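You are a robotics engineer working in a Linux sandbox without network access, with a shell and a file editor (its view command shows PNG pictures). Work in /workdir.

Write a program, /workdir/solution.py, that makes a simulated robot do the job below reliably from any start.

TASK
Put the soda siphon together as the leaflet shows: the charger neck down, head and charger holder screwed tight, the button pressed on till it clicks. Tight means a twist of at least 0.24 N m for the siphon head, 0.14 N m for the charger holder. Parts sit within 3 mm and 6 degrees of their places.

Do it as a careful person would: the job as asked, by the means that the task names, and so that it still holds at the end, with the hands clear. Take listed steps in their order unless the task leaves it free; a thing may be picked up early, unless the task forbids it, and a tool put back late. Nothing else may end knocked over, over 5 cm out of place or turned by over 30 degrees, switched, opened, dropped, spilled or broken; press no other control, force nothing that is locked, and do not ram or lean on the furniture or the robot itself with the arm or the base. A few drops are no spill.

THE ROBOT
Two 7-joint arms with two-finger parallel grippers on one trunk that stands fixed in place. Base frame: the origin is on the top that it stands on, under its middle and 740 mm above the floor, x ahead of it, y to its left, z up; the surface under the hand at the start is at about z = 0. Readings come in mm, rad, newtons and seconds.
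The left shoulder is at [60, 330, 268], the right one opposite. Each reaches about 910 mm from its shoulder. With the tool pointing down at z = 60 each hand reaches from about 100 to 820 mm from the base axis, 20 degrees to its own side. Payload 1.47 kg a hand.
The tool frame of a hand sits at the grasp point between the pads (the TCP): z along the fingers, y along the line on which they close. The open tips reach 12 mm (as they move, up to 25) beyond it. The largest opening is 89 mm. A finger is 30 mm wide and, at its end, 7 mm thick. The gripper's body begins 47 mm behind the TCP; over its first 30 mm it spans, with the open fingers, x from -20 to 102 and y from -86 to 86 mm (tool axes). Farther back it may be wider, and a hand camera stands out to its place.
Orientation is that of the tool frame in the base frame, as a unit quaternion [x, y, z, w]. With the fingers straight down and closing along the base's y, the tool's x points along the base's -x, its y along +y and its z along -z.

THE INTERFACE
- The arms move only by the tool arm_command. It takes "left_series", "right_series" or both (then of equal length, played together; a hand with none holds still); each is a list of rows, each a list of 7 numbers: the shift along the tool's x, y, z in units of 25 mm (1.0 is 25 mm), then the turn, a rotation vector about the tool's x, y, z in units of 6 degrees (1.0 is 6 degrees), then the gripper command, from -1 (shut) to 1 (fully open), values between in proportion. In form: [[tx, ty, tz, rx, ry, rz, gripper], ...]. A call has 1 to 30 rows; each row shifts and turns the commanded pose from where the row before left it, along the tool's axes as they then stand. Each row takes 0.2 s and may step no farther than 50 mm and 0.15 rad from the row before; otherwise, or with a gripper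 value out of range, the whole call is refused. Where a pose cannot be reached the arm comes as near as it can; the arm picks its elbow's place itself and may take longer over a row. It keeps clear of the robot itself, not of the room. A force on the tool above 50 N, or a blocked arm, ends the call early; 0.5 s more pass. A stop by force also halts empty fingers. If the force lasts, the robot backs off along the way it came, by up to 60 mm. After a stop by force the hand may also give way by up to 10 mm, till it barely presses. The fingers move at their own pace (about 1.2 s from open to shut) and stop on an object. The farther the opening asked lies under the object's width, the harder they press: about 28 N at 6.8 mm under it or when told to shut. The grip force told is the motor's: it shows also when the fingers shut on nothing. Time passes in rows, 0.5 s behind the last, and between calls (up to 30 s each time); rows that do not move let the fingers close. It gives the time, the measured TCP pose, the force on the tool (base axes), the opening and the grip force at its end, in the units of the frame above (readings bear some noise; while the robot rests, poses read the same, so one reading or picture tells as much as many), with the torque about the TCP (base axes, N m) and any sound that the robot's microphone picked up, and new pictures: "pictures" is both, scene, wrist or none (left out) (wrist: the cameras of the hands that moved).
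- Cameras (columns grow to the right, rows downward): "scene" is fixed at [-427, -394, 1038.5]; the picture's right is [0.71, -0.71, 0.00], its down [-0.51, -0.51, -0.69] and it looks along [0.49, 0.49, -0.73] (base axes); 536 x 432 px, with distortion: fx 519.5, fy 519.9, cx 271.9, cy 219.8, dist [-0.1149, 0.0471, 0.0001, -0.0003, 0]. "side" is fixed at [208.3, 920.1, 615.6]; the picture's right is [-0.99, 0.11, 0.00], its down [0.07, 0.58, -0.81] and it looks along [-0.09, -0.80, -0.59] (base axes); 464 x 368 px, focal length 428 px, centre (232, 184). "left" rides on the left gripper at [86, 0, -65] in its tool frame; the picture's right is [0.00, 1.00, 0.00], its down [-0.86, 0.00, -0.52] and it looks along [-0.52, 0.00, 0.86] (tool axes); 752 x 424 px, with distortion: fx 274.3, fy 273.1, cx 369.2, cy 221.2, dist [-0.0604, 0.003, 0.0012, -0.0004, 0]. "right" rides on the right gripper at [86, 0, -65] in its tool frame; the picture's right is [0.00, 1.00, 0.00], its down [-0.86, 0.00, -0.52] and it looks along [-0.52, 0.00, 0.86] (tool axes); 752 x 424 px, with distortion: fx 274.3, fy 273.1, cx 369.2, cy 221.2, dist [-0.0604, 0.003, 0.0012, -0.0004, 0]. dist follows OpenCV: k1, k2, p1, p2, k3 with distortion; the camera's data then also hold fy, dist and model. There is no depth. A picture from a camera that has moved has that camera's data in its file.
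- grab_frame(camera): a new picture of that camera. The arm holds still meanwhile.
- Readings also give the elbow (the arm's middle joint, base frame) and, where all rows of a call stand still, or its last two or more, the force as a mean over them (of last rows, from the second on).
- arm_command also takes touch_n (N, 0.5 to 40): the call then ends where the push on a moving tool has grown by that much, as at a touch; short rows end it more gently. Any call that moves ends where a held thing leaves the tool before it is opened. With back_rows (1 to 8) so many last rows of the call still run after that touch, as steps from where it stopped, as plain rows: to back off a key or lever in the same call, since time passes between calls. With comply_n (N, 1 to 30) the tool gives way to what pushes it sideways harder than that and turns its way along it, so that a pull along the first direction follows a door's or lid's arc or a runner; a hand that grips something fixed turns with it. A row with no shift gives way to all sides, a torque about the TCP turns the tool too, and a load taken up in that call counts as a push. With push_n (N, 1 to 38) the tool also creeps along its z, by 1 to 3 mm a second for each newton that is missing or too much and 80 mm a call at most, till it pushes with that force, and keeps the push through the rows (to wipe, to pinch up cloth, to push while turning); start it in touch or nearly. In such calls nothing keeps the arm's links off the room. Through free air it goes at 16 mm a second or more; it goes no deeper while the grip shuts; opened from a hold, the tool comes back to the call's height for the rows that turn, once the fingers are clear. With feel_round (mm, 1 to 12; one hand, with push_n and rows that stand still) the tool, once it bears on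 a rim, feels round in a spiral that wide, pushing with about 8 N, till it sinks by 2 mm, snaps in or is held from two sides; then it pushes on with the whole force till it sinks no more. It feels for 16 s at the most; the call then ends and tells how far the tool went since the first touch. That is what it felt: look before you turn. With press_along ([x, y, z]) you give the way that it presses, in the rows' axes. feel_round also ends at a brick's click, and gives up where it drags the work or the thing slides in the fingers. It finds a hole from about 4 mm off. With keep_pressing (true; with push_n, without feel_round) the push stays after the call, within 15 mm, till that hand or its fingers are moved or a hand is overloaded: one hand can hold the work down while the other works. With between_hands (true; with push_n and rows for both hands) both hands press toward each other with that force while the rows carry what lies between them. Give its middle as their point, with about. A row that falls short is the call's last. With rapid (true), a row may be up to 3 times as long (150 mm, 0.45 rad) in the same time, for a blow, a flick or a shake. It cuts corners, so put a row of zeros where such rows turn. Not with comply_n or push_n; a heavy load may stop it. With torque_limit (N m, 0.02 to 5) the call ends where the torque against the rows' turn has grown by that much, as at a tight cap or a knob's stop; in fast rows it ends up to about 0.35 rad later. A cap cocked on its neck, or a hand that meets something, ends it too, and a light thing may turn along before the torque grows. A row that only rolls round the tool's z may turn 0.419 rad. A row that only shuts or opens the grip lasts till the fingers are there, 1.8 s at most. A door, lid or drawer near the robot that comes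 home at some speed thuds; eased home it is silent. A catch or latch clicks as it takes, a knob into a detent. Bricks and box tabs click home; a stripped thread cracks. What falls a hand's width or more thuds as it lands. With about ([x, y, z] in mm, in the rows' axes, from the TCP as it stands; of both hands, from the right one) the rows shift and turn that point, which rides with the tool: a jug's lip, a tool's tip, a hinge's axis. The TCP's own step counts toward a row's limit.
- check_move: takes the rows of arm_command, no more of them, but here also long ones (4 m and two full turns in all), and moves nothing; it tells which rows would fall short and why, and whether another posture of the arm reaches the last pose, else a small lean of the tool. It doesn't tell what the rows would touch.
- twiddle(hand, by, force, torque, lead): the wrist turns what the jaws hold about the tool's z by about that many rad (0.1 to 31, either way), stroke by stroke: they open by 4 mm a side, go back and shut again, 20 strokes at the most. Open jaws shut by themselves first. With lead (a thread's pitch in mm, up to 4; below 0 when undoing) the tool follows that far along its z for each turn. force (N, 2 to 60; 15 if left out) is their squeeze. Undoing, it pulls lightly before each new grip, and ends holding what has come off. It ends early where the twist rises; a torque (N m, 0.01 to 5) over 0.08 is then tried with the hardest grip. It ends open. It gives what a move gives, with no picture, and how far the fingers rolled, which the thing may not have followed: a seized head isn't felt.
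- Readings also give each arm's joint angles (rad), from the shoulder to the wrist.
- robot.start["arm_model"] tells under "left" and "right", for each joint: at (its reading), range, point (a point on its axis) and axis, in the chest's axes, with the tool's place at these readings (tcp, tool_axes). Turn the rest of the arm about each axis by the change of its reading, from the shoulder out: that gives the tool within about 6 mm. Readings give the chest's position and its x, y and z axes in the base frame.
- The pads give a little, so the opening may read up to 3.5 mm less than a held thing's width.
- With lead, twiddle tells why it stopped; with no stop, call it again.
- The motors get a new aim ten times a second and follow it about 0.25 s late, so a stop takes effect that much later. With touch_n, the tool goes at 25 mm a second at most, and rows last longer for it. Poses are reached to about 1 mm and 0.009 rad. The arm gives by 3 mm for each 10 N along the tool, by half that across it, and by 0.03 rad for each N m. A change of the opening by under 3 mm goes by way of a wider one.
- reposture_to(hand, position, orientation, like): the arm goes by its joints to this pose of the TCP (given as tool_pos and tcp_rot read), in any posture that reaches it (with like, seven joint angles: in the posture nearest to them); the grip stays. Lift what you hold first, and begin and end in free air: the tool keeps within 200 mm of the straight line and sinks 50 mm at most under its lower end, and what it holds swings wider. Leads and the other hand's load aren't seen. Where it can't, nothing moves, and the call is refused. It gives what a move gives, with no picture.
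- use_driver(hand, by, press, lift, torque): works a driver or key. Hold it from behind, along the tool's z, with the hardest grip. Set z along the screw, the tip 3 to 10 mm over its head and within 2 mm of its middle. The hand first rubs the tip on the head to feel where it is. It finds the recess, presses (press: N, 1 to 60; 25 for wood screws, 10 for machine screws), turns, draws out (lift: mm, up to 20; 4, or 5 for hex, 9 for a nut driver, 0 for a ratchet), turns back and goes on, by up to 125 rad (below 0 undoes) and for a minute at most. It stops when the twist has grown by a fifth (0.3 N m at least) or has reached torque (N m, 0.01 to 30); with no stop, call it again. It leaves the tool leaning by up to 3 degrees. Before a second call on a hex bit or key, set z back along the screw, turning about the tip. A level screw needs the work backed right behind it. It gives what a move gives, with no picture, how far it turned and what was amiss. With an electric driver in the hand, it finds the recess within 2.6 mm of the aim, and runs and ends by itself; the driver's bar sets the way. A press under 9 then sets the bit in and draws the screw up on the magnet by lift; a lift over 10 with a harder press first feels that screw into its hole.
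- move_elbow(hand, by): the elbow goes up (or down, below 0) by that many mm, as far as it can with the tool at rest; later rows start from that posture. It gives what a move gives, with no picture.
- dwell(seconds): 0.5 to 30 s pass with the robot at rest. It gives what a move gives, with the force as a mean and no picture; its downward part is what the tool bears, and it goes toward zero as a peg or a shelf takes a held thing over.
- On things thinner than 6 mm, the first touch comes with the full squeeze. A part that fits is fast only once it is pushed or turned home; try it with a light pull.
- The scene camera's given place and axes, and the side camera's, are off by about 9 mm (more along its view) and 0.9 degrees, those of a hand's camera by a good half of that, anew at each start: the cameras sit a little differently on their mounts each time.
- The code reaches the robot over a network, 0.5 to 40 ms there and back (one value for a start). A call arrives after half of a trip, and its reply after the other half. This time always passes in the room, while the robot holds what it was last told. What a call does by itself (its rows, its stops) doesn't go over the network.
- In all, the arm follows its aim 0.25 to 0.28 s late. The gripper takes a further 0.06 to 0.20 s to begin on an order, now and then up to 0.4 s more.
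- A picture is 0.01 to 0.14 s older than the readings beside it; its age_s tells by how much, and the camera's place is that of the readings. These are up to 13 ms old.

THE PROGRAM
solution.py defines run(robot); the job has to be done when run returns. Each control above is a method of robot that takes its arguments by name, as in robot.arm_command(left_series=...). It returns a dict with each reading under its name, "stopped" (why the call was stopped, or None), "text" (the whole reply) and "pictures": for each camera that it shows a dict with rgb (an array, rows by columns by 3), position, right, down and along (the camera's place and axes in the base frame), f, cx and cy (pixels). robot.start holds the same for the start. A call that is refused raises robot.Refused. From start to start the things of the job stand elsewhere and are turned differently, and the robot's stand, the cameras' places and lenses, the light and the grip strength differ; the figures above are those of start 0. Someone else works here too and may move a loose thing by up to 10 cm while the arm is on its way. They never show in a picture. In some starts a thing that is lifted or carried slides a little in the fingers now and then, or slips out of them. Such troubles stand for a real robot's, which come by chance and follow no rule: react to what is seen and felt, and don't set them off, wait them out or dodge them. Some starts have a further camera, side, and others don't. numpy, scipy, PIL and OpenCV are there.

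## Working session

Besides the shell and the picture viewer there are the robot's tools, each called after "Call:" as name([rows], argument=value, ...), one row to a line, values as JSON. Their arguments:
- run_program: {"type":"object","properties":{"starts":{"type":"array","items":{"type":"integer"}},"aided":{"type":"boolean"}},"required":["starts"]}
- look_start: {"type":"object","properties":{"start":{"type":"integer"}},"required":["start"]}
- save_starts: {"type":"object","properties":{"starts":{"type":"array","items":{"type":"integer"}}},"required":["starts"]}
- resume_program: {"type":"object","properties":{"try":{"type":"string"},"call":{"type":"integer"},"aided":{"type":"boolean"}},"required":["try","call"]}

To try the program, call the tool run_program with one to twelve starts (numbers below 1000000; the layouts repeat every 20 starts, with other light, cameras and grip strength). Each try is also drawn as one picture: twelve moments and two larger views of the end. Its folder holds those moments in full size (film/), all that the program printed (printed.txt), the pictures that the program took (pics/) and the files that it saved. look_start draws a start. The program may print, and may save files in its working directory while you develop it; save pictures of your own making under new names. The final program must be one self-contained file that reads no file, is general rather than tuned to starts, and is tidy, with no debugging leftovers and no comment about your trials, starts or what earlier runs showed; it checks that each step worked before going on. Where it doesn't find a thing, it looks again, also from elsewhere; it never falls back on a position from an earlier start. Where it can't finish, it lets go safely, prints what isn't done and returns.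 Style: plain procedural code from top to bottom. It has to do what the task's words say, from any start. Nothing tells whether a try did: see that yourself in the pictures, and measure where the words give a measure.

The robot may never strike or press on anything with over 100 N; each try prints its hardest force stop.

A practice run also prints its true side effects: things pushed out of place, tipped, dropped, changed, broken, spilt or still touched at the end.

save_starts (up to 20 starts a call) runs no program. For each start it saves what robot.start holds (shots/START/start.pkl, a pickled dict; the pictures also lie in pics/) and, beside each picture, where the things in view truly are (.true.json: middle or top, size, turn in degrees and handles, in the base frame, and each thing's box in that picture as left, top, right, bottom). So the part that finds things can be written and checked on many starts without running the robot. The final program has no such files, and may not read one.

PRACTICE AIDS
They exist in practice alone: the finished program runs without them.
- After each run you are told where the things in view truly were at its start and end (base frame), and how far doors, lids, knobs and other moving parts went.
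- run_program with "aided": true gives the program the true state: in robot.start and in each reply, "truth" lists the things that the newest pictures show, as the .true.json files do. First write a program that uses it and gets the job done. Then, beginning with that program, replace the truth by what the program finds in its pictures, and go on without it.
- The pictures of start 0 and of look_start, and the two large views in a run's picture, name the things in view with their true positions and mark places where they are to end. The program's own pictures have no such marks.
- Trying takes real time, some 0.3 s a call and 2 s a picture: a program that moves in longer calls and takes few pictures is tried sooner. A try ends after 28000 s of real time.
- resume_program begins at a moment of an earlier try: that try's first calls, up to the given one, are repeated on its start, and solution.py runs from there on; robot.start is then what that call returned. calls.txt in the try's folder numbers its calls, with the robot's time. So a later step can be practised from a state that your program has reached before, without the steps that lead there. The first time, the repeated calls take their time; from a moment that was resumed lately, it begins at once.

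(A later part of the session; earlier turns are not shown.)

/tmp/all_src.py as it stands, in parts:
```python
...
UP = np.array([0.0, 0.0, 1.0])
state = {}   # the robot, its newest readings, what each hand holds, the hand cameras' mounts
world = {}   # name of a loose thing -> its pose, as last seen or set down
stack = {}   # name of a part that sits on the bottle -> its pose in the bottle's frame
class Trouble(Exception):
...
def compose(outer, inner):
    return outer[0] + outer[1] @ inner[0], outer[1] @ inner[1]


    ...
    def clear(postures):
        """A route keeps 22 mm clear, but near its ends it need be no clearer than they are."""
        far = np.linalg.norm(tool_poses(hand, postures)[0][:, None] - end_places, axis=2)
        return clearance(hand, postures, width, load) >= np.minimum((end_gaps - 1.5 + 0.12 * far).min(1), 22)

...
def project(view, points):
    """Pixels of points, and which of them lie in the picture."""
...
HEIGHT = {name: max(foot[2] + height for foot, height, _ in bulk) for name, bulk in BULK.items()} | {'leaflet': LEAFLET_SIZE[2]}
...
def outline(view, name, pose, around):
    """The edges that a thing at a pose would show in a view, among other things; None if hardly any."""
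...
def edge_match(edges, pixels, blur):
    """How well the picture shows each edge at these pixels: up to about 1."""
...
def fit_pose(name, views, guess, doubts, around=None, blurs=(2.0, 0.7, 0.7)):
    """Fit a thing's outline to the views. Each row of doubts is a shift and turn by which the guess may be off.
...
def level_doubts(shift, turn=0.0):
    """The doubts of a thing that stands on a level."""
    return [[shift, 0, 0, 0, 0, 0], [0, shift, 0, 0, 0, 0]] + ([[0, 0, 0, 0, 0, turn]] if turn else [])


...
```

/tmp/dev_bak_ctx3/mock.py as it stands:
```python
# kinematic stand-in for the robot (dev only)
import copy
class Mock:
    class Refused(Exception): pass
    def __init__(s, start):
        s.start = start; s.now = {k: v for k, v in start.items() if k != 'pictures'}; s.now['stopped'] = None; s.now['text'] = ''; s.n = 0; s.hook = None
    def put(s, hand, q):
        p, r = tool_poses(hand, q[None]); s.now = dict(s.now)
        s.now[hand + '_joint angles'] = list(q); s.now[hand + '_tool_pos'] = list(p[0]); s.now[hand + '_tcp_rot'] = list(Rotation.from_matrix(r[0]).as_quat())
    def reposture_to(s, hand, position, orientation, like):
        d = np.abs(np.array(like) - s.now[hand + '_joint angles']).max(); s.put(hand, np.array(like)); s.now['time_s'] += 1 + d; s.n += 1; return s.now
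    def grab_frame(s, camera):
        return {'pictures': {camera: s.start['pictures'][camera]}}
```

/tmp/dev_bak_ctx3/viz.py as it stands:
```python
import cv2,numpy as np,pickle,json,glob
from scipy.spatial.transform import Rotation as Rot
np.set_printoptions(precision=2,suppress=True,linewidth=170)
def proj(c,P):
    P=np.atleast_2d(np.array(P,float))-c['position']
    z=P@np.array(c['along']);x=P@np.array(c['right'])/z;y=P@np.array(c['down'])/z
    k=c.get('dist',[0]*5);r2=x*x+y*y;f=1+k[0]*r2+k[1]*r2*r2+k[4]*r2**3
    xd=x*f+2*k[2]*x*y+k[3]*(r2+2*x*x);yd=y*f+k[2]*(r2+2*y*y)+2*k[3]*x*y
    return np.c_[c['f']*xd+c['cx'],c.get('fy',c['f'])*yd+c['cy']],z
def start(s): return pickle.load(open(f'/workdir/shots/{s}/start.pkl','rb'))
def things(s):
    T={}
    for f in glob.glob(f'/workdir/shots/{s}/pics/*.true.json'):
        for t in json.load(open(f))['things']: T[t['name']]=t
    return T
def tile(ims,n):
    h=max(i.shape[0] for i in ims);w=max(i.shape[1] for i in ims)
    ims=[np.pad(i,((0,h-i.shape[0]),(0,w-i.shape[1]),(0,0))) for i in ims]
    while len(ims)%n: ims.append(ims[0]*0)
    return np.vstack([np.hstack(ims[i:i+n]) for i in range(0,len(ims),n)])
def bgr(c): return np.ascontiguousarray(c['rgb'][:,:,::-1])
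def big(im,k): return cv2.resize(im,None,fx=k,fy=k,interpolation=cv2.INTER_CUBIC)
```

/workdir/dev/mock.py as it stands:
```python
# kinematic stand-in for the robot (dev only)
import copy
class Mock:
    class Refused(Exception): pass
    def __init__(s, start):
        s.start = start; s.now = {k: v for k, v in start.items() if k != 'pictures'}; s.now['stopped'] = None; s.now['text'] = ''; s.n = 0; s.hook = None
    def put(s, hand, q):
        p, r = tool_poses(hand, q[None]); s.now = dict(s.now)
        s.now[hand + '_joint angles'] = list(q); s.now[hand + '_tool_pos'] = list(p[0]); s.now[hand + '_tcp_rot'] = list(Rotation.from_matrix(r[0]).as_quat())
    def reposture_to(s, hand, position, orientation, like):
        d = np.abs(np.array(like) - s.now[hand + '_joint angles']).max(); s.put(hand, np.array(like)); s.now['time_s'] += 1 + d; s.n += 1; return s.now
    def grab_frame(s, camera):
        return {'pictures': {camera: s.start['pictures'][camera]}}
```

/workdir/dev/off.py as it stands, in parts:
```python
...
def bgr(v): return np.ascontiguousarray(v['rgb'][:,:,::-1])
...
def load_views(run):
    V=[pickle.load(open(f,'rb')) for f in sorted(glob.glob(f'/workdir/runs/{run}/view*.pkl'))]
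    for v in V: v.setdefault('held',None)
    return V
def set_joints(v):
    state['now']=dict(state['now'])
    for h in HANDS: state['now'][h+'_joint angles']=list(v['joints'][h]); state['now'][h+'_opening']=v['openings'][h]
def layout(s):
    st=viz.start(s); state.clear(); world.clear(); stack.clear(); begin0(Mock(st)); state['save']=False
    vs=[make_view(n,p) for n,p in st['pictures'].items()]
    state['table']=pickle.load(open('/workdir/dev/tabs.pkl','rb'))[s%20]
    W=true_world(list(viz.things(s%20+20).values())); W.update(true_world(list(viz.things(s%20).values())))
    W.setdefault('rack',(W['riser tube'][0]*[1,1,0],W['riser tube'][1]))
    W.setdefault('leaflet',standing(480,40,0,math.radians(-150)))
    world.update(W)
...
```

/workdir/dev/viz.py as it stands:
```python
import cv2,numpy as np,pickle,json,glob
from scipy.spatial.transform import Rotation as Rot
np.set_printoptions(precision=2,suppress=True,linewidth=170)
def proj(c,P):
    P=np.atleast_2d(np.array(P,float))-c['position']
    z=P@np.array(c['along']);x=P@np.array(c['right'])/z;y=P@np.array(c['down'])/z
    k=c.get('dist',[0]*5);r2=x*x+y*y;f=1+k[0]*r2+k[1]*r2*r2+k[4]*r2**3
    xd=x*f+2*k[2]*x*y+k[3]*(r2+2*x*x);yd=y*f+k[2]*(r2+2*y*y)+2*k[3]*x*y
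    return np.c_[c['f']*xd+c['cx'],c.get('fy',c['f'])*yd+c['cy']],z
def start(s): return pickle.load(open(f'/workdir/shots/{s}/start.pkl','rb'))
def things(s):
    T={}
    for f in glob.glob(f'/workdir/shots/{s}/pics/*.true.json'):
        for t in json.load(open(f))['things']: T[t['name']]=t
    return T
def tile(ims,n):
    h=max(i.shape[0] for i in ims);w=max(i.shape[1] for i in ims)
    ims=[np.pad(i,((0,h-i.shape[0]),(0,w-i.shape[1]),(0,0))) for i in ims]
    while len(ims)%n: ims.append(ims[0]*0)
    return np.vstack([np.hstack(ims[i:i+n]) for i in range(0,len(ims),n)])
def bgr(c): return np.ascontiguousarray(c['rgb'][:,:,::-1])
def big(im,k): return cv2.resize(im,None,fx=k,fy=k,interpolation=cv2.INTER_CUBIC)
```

```bash
cd /workdir; cat > /tmp/t30.py <<'E'
exec(open('/workdir/dev/off.py').read())
def at_view(run,n):
    v=pickle.load(open(f'/workdir/runs/{run}/view{n:03d}.pkl','rb'))
    s=int(run.split('start')[1]); layout(s%20)
    world.clear(); world.update(v['world']); stack.update(v['stack']); state['mount']=v['mounts']; state['load']=v['load']; set_joints(v)
    return v
for run in ['022_start20','022_start27','022_start32']:
    for v in load_views(run):
        if v['n']>16 and v['n']<45: print(run[-2:],v['n'],v['name'],'%.0f'%v['t'],v['held'] and v['held'][0],list(v['stack'])[-1:],end=' | ')
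    print()
E
python /tmp/t30.py; grep -h "lowered\|load \|seated" runs/022_start20/printed.txt runs/022_start27/printed.txt | cut -c1-170
```

```text
20 17 left 85 None [] | 20 18 left 98 level tube [] | 20 19 left 109 None ['level tube'] | 20 20 left 115 None ['level tube'] | 20 21 left 130 riser tube ['level tube'] | 20 22 left 148 None ['riser tube'] | 20 23 left 153 None ['riser tube'] | 20 24 left 165 gasket ['riser tube'] | 20 25 left 190 None ['gasket'] | 20 26 right 203 None ['gasket'] | 20 27 right 218 head ['gasket'] | 20 28 right 236 None ['head'] | 20 29 left 251 None ['head'] | 20 30 left 316 None ['head'] | 20 31 left 334 None ['head'] | 20 32 left 373 None ['head'] | 20 33 right 387 None ['head'] | 20 34 right 400 button ['head'] | 20 35 right 415 None ['button'] | 20 36 right 419 None ['button'] | 20 37 right 430 charger ['button'] | 20 38 right 442 None ['charger'] | 20 39 left 457 None ['charger'] | 20 40 left 467 holder ['charger'] | 20 41 left 478 None ['holder'] | 20 42 left 488 None ['holder'] | 20 43 left 566 None ['holder'] | 20 44 left 584 None ['holder'] | 
27 17 left 79 None [] | 27 18 left 89 level tube [] | 27 19 left 100 None ['level tube'] | 27 20 right 117 None ['level tube'] | 27 21 right 133 riser tube ['level tube'] | 27 22 right 149 None ['riser tube'] | 27 23 right 155 None ['riser tube'] | 27 24 right 167 gasket ['riser tube'] | 27 25 right 205 None ['gasket'] | 27 26 left 220 None ['gasket'] | 27 27 left 232 head ['gasket'] | 27 28 left 244 None ['head'] | 27 29 right 261 None ['head'] | 27 30 right 341 None ['head'] | 27 31 right 357 None ['head'] | 27 32 right 373 None ['head'] | 27 33 right 403 None ['head'] | 27 34 right 420 None ['head'] | 27 35 right 435 button ['head'] | 27 36 right 447 None ['button'] | 27 37 left 460 None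 ['button'] | 27 38 left 474 charger ['button'] | 27 39 left 485 None ['charger'] | 27 40 right 496 None ['charger'] | 27 41 right 506 holder ['charger'] | 27 42 right 518 None ['holder'] | 27 43 left 535 None ['holder'] | 27 44 left 697 None ['holder'] | 
32 17 left 90 None [] | 32 18 left 104 level tube [] | 32 19 left 142 None ['level tube'] | 32 20 left 150 None ['level tube'] | 32 21 left 162 riser tube ['level tube'] | 32 22 left 179 None ['riser tube'] | 32 23 right 188 None ['riser tube'] | 32 24 right 201 gasket ['riser tube'] | 32 25 right 228 None ['gasket'] | 32 26 left 238 None ['gasket'] | 32 27 left 252 head ['gasket'] | 32 28 left 261 None ['head'] | 32 29 right 276 None ['head'] | 32 30 right 340 None ['head'] | 32 31 right 353 None ['head'] | 32 32 right 393 None ['head'] | 32 33 left 403 None ['head'] | 32 34 left 414 button ['head'] | 32 35 right 425 None ['head'] | 32 36 right 427 None ['head'] | 32 37 right 429 None ['head'] | 32 38 right 430 None ['head'] | 32 39 right 439 None ['head'] | 32 40 right 441 None ['head'] | 32 41 right 444 None ['head'] | 32 42 right 447 None ['head'] | 32 43 right 450 None ['head'] | 32 44 right 451 None ['head'] | 
[98]   load level tube slid [-0.14  0.78 -0.28] swung -0.5 0.68 off truth [-0.13 -0.37 -0.1 ] true tilt 0 | before off truth [ 0.2   0.34 -0.4 ] true tilt 0
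[105]   lowered level tube short 0.1 aside [0.31 0.28] 
[109]   seated level tube [348.75 227.26 109.03] 0.75 off truth [-0.25 -0.74  1.03] true tilt 0 
[130]   load riser tube slid [-1.02  0.15  0.39] swung -0.5 0.41 off truth [-0.31 -0.12 -0.58] true tilt 0 | before off truth [ 0.01 -1.09 -0.2 ] true tilt 0
[142]   lowered riser tube short -0.4 aside [ 1.91 -0.85] 
[148]   seated riser tube [348.93 227.16  28.13] 0.20 off truth [-1.07  0.16 -0.87] true tilt 0 
[165]   load gasket slid [-2.07  0.66  1.38] swung -0.3 0.63 off truth [-1.67  0.21 -1.38] true tilt 0 | before off truth [ 0.35 -0.61 -0.  ] true tilt 0
[171]   lowered gasket short 8.6 aside [ 0.25 -0.59] 
[175]   lowered gasket short 10.5 aside [0.75 2.01] 
[179]   lowered gasket short 9.2 aside [-0.45 -1.39] 
[182]   lowered gasket short 11.4 aside [2.25 0.81] 
[187]   lowered gasket short -1.3 aside [-1.95  0.31] 
[190]   seated gasket [348.46 226.33 150.58] 0.77 off truth [-0.54 -0.67 -1.42] true tilt 0 
[218]   load head slid [-2.53  0.39  2.86] swung -0.8 0.38 off truth [ 1.79  0.31 -3.06] yaw 1 true tilt 0 | before off truth [-0.72  0.84 -0.2 ] yaw 1 true tilt 0
[225]   lowered head short 17.3 aside [-0.56  0.9 ] 
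[232]   lowered head short -1.8 aside [-0.5   1.13] 
[236]   seated head [348.59 228.63 134.44] 0.60 off truth [-0.16  0.45 -2.56] yaw -1 true tilt 0 
[316]   seated head [357.05 228.38 127.34] 0.59 off truth [-0.43  0.15 -0.66] yaw -4 true tilt 0 
[373]   seated head [355.25 229.21 126.48] 0.62 off truth [-0.25  0.51 -1.52] yaw -1 true tilt 0 
[400]   load button slid [-0.54  0.18  1.31] swung -0.2 0.44 off truth [-0.91  0.28 -1.31] true tilt 0 | before off truth [-1.49  0.3   0.  ] true tilt 0
[406]   lowered button short 7.9 aside [1.29 0.11] 
[412]   lowered button short -1.1 aside [-0.45  1.23] heard: snap
[415]   seated button [394.61 244.52 170.72] 0.64 off truth [ 1.61  0.52 -3.28] true tilt 0 
[430]   load charger slid [-0.32  0.31  1.32] swung -1.2 0.35 off truth [ 0.32  0.47 -1.32] true tilt 1 | before off truth [ 0.2   0.89 -0.  ] true tilt 1
[438]   lowered charger short 0.3 aside [-0.09  0.01] 
[442]   seated charger [357.22 229.74 173.42] 0.57 off truth [ 1.22  0.74 -0.58] true tilt 0 
[467]   load holder slid [-3.61  0.34  2.98] swung -1.3 0.41 off truth [ 3.28  0.97 -2.48] true tilt 0 | before off truth [-0.   -0.58  0.5 ] true tilt 0
[474]   lowered holder short -2.3 aside [0.   0.54] 
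[478]   seated holder [352.88 229.14 185.  ] 0.59 off truth [-0.12  0.14 -1.  ] true tilt 0 
[566]   seated holder [359.49 227.93 173.67] 0.64 off truth [ 0.49 -0.07 -0.33] true tilt 0 
[605]   seated holder [359.57 227.75 173.31] 0.67 off truth [ 0.57 -0.25 -0.69] true tilt 0 
[89]   load level tube slid [-0.35  0.72  0.39] swung -0.7 0.63 off truth [-0.7  -0.59 -0.1 ] true tilt 0 | before off truth [ 0.09 -0.54  0.3 ] true tilt 0
[96]   lowered level tube short 1.1 aside [-0.39 -1.27] 
[100]   seated level tube [ 164.84 -131.93  109.12] 0.61 off truth [-0.16 -0.93  1.12] true tilt 0 
[133]   load riser tube slid [ 0.03 -0.68 -0.12] swung 0.3 0.33 off truth [-1.18  1.27  0.42] true tilt 1 | before off truth [-1.78  0.96  0.3 ] true tilt 1
[144]   lowered riser tube short 0.0 aside [-0.03 -0.99] 
[149]   seated riser tube [ 166.44 -129.14   28.26] 0.23 off truth [-0.56  1.86 -0.74] true tilt 0 
[167]   load gasket slid [-0.76  0.49  1.35] swung 1.1 0.58 off truth [ 2.37 -2.52 -1.35] true tilt 1 | before off truth [ 1.57 -2.1   0.  ] true tilt 1
[172]   lowered gasket short 11.3 aside [-0.86 -0.57] 
[177]   lowered gasket short 11.5 aside [0.74 2.75] 
[181]   lowered gasket short 11.2 aside [-0.83 -1.72] 
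[186]   lowered gasket short 11.5 aside [1.77 1.9 ] 
[191]   lowered gasket short 11.3 aside [-1.73  0.68] 
[195]   lowered gasket short 10.7 aside [ 0.92 -1.38] 
[198]   lowered gasket short 11.2 aside [-2.73  0.48] 
[202]   lowered gasket short -1.3 aside [ 3.07 -1.62] 
[205]   seated gasket [ 168.39 -131.77  150.5 ] 0.81 off truth [ 1.39 -0.77 -1.5 ] true tilt 0 
[232]   load head slid [-1.73  0.13  1.9 ] swung -0.8 0.33 off truth [-0.2   0.65 -1.5 ] yaw -2 true tilt 0 | before off truth [ 0.81 -0.75  0.4 ] yaw -3 true tilt 0
[240]   lowered head short 0.0 aside [-0.86 -0.24] 
[244]   seated head [ 164.63 -130.93  136.6 ] 0.63 off truth [-0.41 -0.48 -0.4 ] yaw -0 true tilt 0 
[341]   seated head [ 169.48 -115.75  127.98] 0.53 off truth [ 1.19  2.31 -0.02] yaw 42 true tilt 0 
[403]   seated head [ 172.3  -112.71  127.46] 0.56 off truth [ 1.63  2.43 -0.54] yaw 1 true tilt 0 
[435]   load button slid [-1.01 -0.21  1.94] swung -0.1 0.57 off truth [-1.95 -2.   -2.33] true tilt 0 | before off truth [-1.04 -1.5  -0.4 ] true tilt 0
[442]   lowered button short 3.8 aside [-1.01 -0.03] 
[447]   seated button [ 131.23 -128.87  172.85] 0.63 off truth [-0.77  0.13 -1.15] true tilt 0 
[474]   load charger slid [-0.13  0.66  0.23] swung -0.4 0.52 off truth [ 0.5  -0.98 -0.11] true tilt 1 | before off truth [ 0.64 -0.32  0.11] true tilt 1
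[481]   lowered charger short 0.3 aside [-0.68  0.3 ] 
[485]   seated charger [ 172.1  -115.16  173.41] 0.44 off truth [ 1.1  -0.16 -0.59] true tilt 0 
[506]   load holder slid [-3.01 -0.06  2.01] swung -0.5 0.48 off truth [-2.7  -3.55 -0.82] true tilt 0 | before off truth [-0.96 -0.62  0.4 ] true tilt 0
[514]   lowered holder short 10.4 aside [ 0.05 -1.3 ] 
[518]   seated holder [ 170.09 -115.2   185.8 ] 0.68 off truth [-0.91 -0.2  -0.2 ] true tilt 0 
[697]   seated holder [ 185.07 -141.08  172.73] 0.60 off truth [ 1.07 -1.08 -1.27] true tilt 0 
[737]   seated holder [ 185.61 -139.55  172.56] 0.59 off truth [ 0.61 -0.55 -1.44] true tilt 0 
```

```bash
cd /workdir; cat >> dev/off.py <<'E'
def at_view(run,n):
    v=pickle.load(open(f'/workdir/runs/{run}/view{n:03d}.pkl','rb'))
    s=int(run.split('start')[1]); layout(s%20)
    world.clear(); world.update(v['world']); stack.update(v['stack']); state['mount']=v['mounts']; state['load']=v['load']; set_joints(v)
    return v
def crop(v,c,size,k):
    x0,y0=int(c[0])-size[0]//2,int(c[1])-size[1]//2
    return cv2.warpAffine(bgr(v),np.array([[k,0,(-x0+.5)*k-.5],[0,k,(-y0+.5)*k-.5]]),(size[0]*k,size[1]*k),flags=cv2.INTER_CUBIC)
E
cat > /tmp/t30.py <<'E'
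exec(open('/workdir/dev/off.py').read())
ims=[]
for run in ['022_start20','022_start27','022_start32']:
    for n in (21,22,24,25):
        v=at_view(run,n); ims.append(crop(v,(369,250),(130,190),3))
cv2.imwrite('/workdir/v/a.png',tile(ims,4))
E
python /tmp/t30.py
```

```text
(no output)
```

View /workdir/v/a.png

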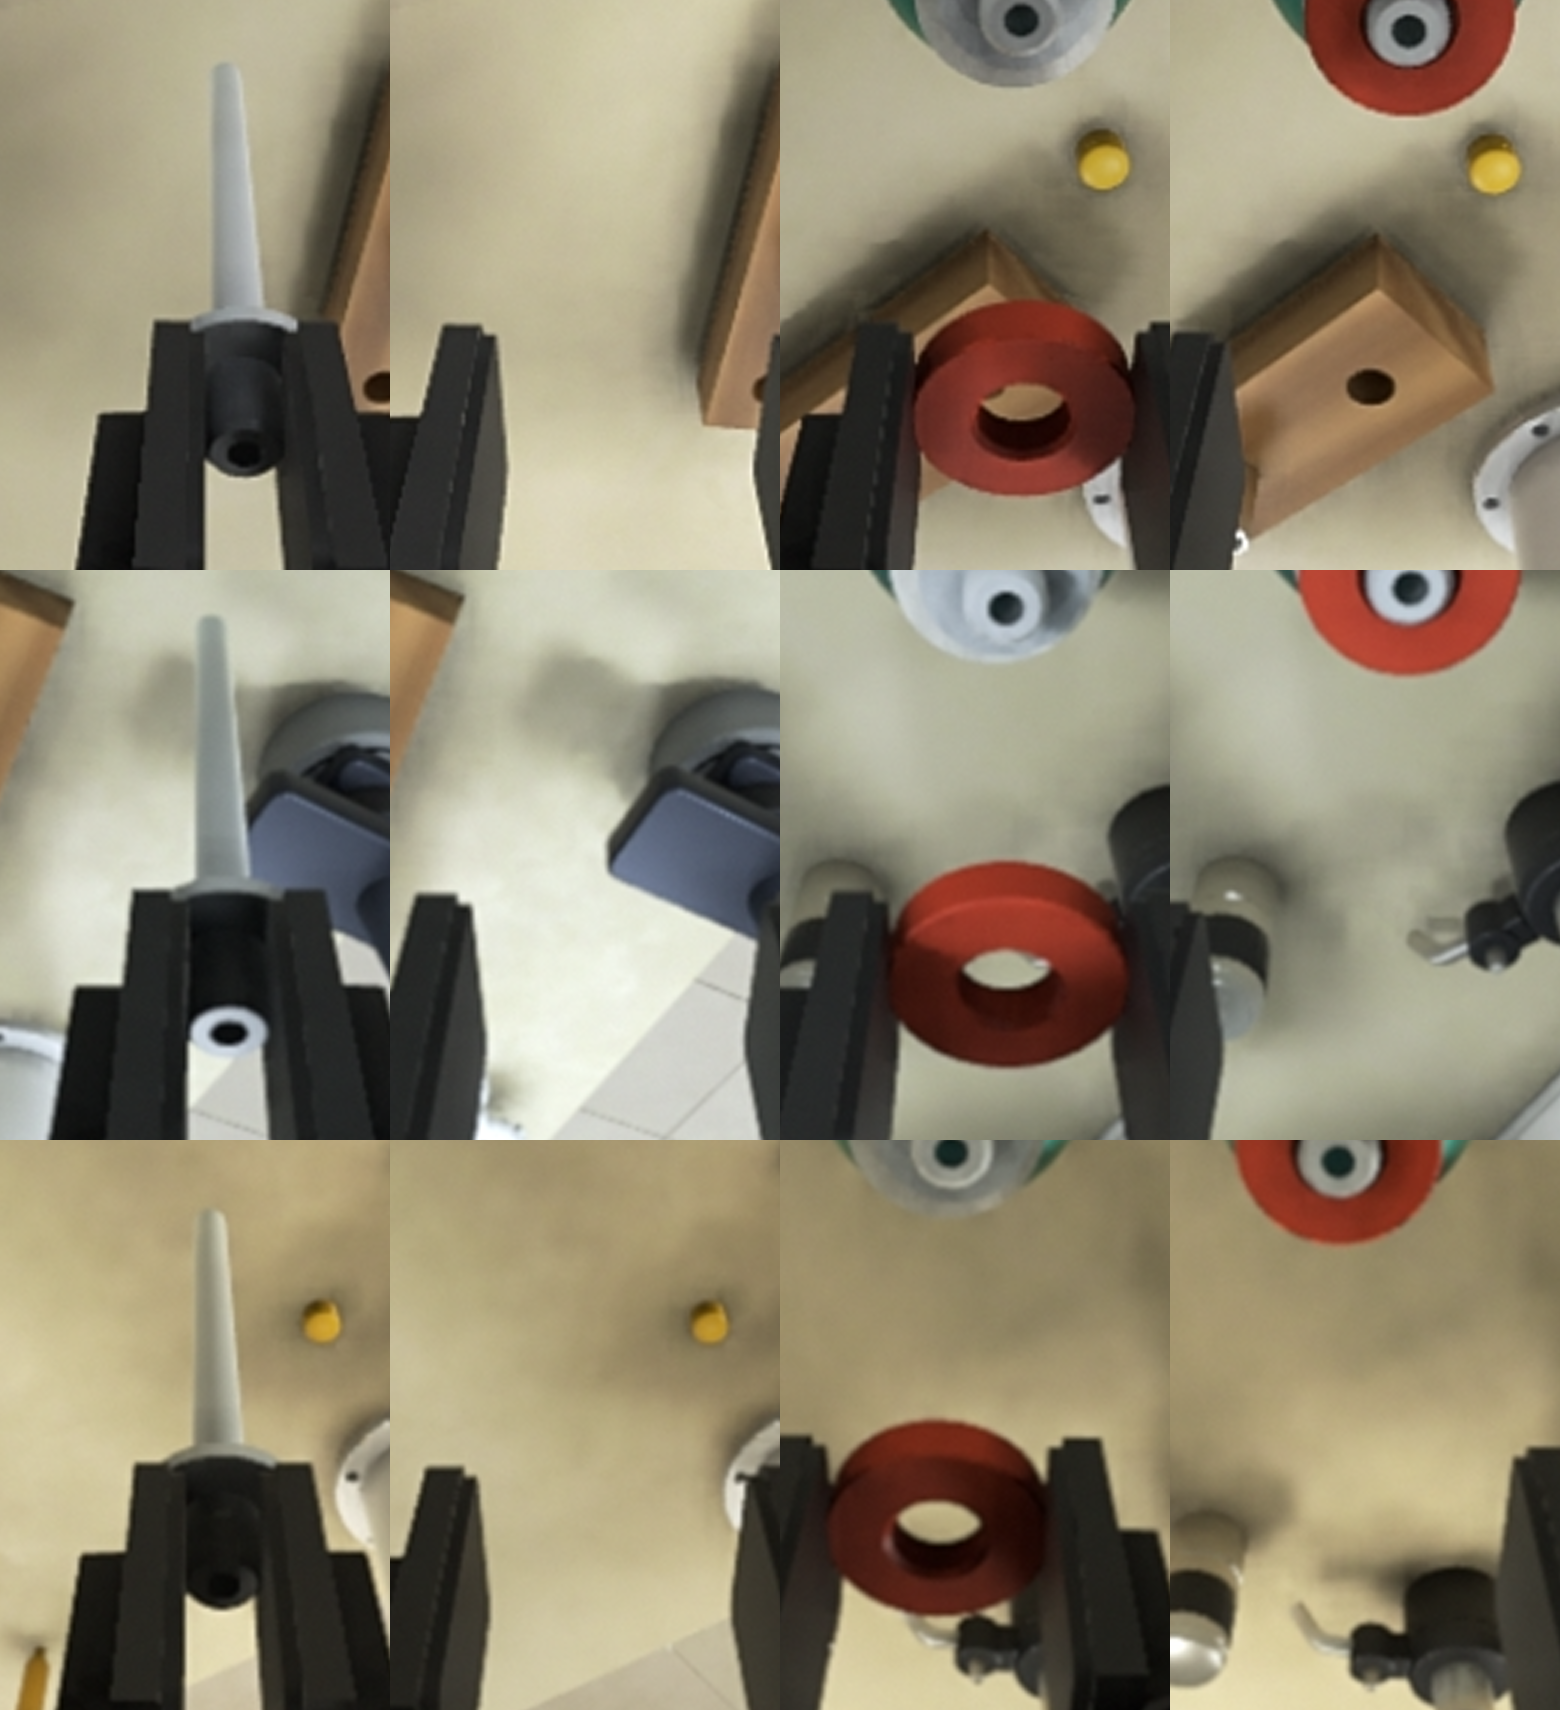

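```bash
cd /workdir; cat > /tmp/t31.py <<'E'
exec(open('/workdir/dev/off.py').read())
import sys
def show(run,n,name,size=100,k=5,up=None):
    v=at_view(run,n); t=v['truth'][name]
    if v['held'] and v['held'][0]==name: g=compose(v['tool'],v['held'][1]); g=(np.r_[g[0][:2],t[0][2]],g[1])
    else: g=t
    if name in stack:
        for p in list(stack)[list(stack).index(name):]: stack.pop(p)
    pose,m=fit_pose(name,[v],g,level_doubts(1.0,0.03*(name=='head')))
    print(run[-2:],n,name,pose[0]-t[0],'%.2f'%m)
    e=outline(v,name,pose,world); c=project(v,pose[0]+UP*(up or HEIGHT[name]/2))[0]
    im=crop(v,c,(size,size),k); x0,y0=int(c[0])-size//2,int(c[1])-size//2
    im=(255*(im/255.)**0.7).astype(np.uint8)
    m=edge_match(e,e['pixels'],0.7)
    for p,q in zip(e['pixels'],m): cv2.circle(im,(int(((p[0]-x0+.5)*k-.5)*16),int(((p[1]-y0+.5)*k-.5)*16)),20,(0,255,0) if q>.4 else (255,255,0) if q>.1 else (255,0,255),-1,cv2.LINE_AA,4)
    return im
if __name__=='__main__':
    R=['022_start20','022_start27','022_start32']
    ims=[show(r,24,'gasket') for r in R]+[show(r,25,'gasket') for r in R]+[show(r,22,'riser tube',up=128) for r in R]
    cv2.imwrite('/workdir/v/a.png',tile(ims,3))
E
python /tmp/t31.py
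```

```text
20 24 gasket [-0.83 -0.64  0.  ] 0.60
27 24 gasket [ 2.13 -1.87  0.  ] 0.53
32 24 gasket [-1.22  1.39  0.  ] 0.50
20 25 gasket [-0.15 -1.01  0.  ] 0.73
27 25 gasket [ 1.13 -0.43  0.  ] 0.72
32 25 gasket [0.05 0.31 0.  ] 0.75
20 22 riser tube [-0.49 -0.13  0.  ] 0.20
27 22 riser tube [-0.05  0.97  0.  ] 0.20
32 22 riser tube [0.2  0.28 0.  ] 0.28
```

View /workdir/v/a.png

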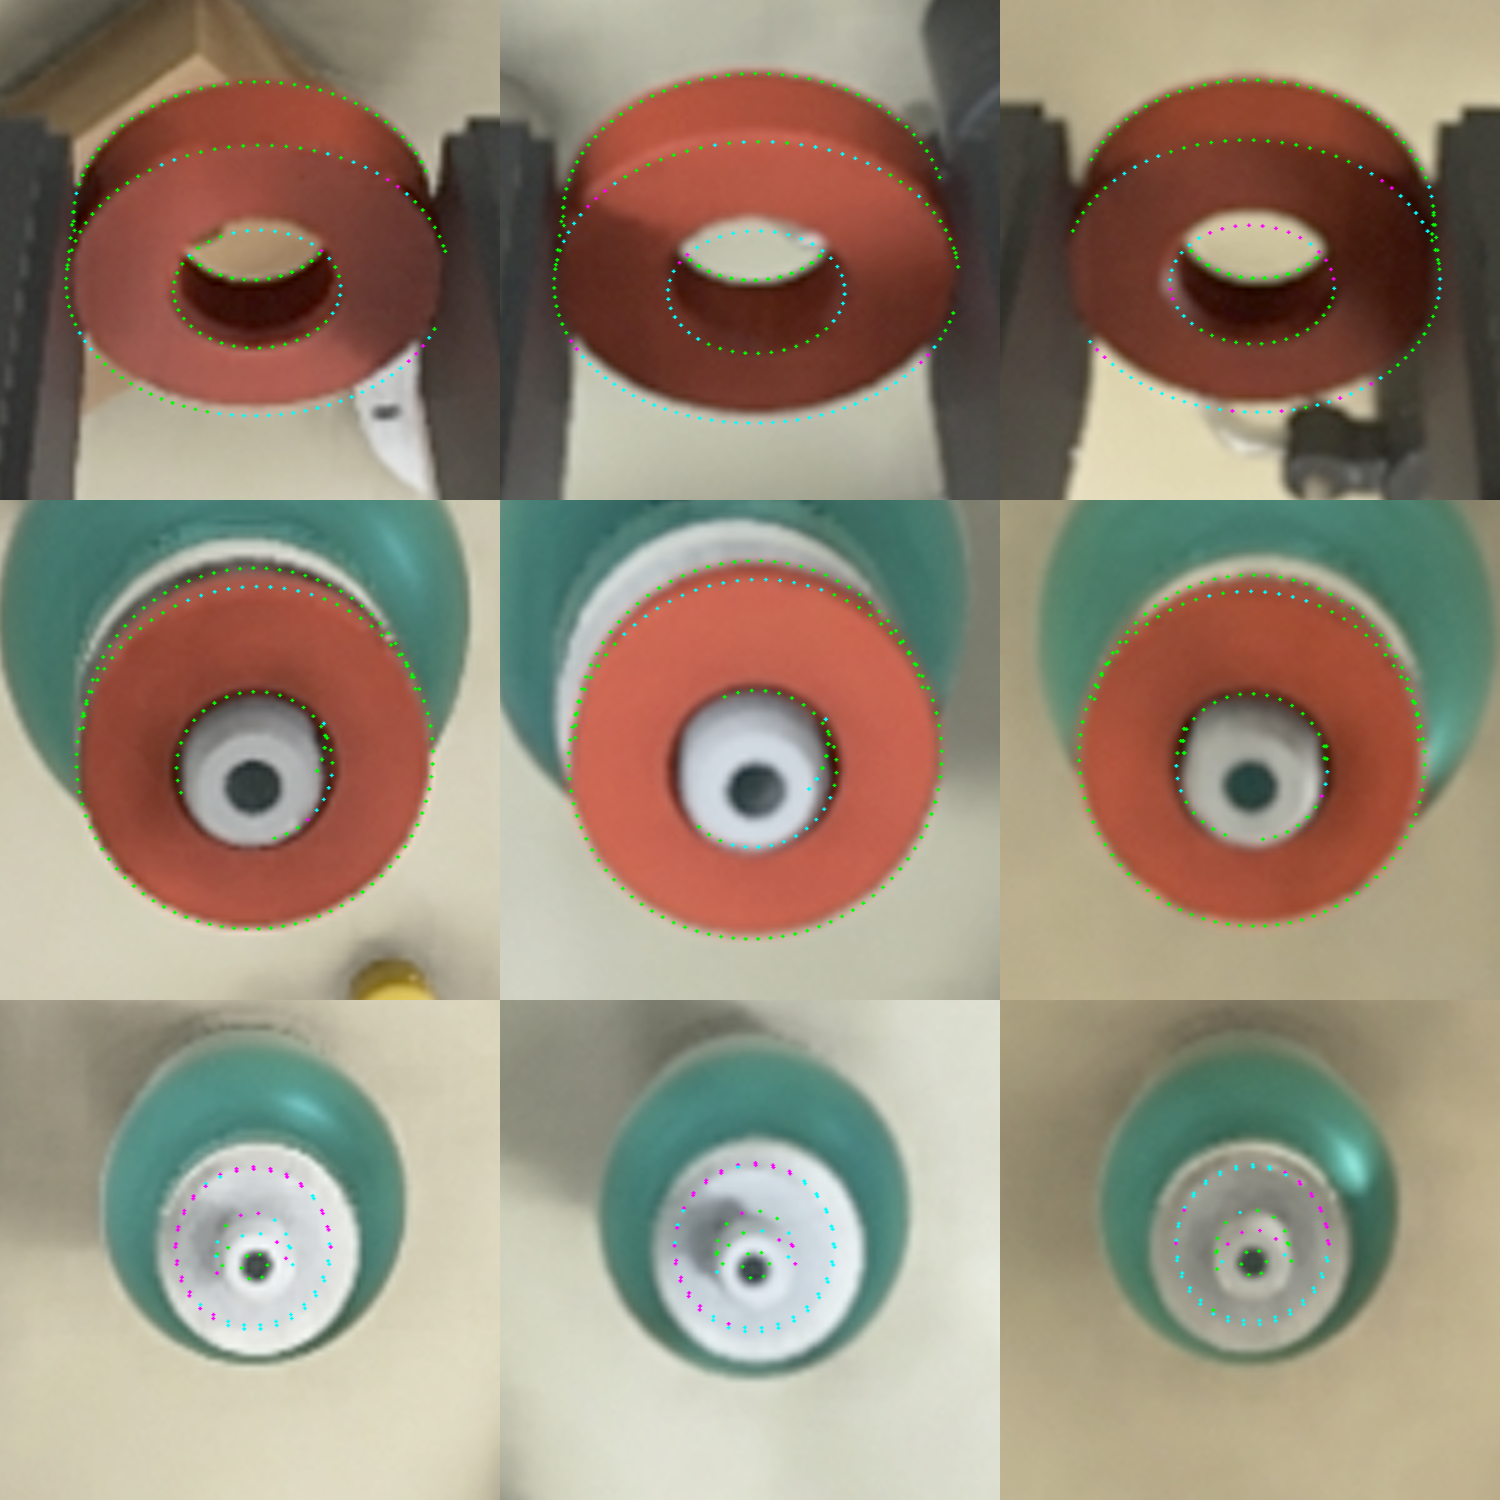

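```bash
cd /workdir; cat > /tmp/t32.py <<'E'
exec(open('/workdir/dev/off.py').read())
v=load_views('022_start20')[4]
for t in viz.things(20).values(): print(t)
E
python /tmp/t32.py | cut -c1-260; cat > /tmp/t33.py <<'E'
exec(open('/tmp/t31.py').read().split("if __name__")[0])
R=['022_start20','022_start27','022_start32']
ims=[show(R[0],27,'head',200,3),show(R[2],27,'head',200,3),show(R[0],28,'head',200,3),show(R[1],28,'head',200,3),show(R[2],29,'head',200,3),show(R[2],34,'head',200,3)]
cv2.imwrite('/workdir/v/a.png',tile(ims,3))
E
python /tmp/t33.py
```

```text
{'name': 'siphon bottle', 'centre': [349.0, 228.0, 70.0], 'size': [60.0, 60.0, 140.0], 'yaw': -102.0, 'tilt': 0, 'foot_top_z': [0.0, 140.0], 'box': [58, 200, 146, 267]}
{'name': 'level tube', 'centre': [99.0, 508.0, 21.0], 'size': [32.0, 32.0, 41.0], 'yaw': 43.0, 'tilt': 0, 'foot_top_z': [0.0, 41.0], 'box': [211, 49, 245, 78]}
{'name': 'riser tube', 'centre': [205.0, 430.0, 74.0], 'size': [26.0, 26.0, 136.0], 'yaw': -88.0, 'tilt': 0, 'foot_top_z': [6.0, 142.0], 'box': [141, 147, 182, 174]}
{'name': 'gasket ring', 'centre': [154.0, -135.0, 4.0], 'size': [31.0, 31.0, 8.0], 'yaw': 97.0, 'tilt': 0, 'foot_top_z': [0.0, 8.0]}
{'name': 'gas charger', 'centre': [225.0, 93.0, 32.0], 'size': [18.0, 18.0, 64.0], 'yaw': 134.0, 'tilt': 0, 'foot_top_z': [0.0, 64.0], 'box': [2, 154, 42, 173]}
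{'name': 'siphon head', 'centre': [124.0, 40.0, 35.0], 'size': [106.0, 51.0, 70.0], 'yaw': -14.0, 'tilt': 0, 'foot_top_z': [0.0, 70.0], 'box': [-46, 77, -2, 138]}
{'name': 'push button', 'centre': [242.0, 266.0, 8.0], 'size': [19.0, 19.0, 15.0], 'yaw': -56.0, 'tilt': 0, 'foot_top_z': [0.0, 15.0], 'box': [114, 156, 131, 169]}
{'name': 'charger holder', 'centre': [221.0, -6.0, 36.0], 'size': [36.0, 36.0, 72.0], 'yaw': -15.0, 'tilt': 0, 'foot_top_z': [0.0, 72.0], 'box': [-5, 147, 8, 168]}
{'name': 'soda siphon leaflet', 'centre': [513.0, 91.0, 133.0], 'size': [420.0, 193.0, 265.0], 'yaw': -94.0, 'tilt': 0, 'foot_top_z': [0.0, 265.0], 'box': [-50, 236, 210, 424]}
20 27 head [0.49 0.96 0.  ] 0.29
32 27 head [-0.45  0.26  0.  ] 0.40
20 28 head [-0.97  0.8   0.  ] 0.54
27 28 head [-0.35 -0.54  0.  ] 0.62
32 29 head [-0.03  0.27  0.  ] 0.54
32 34 head [-0.67  0.35  0.  ] 0.37
```

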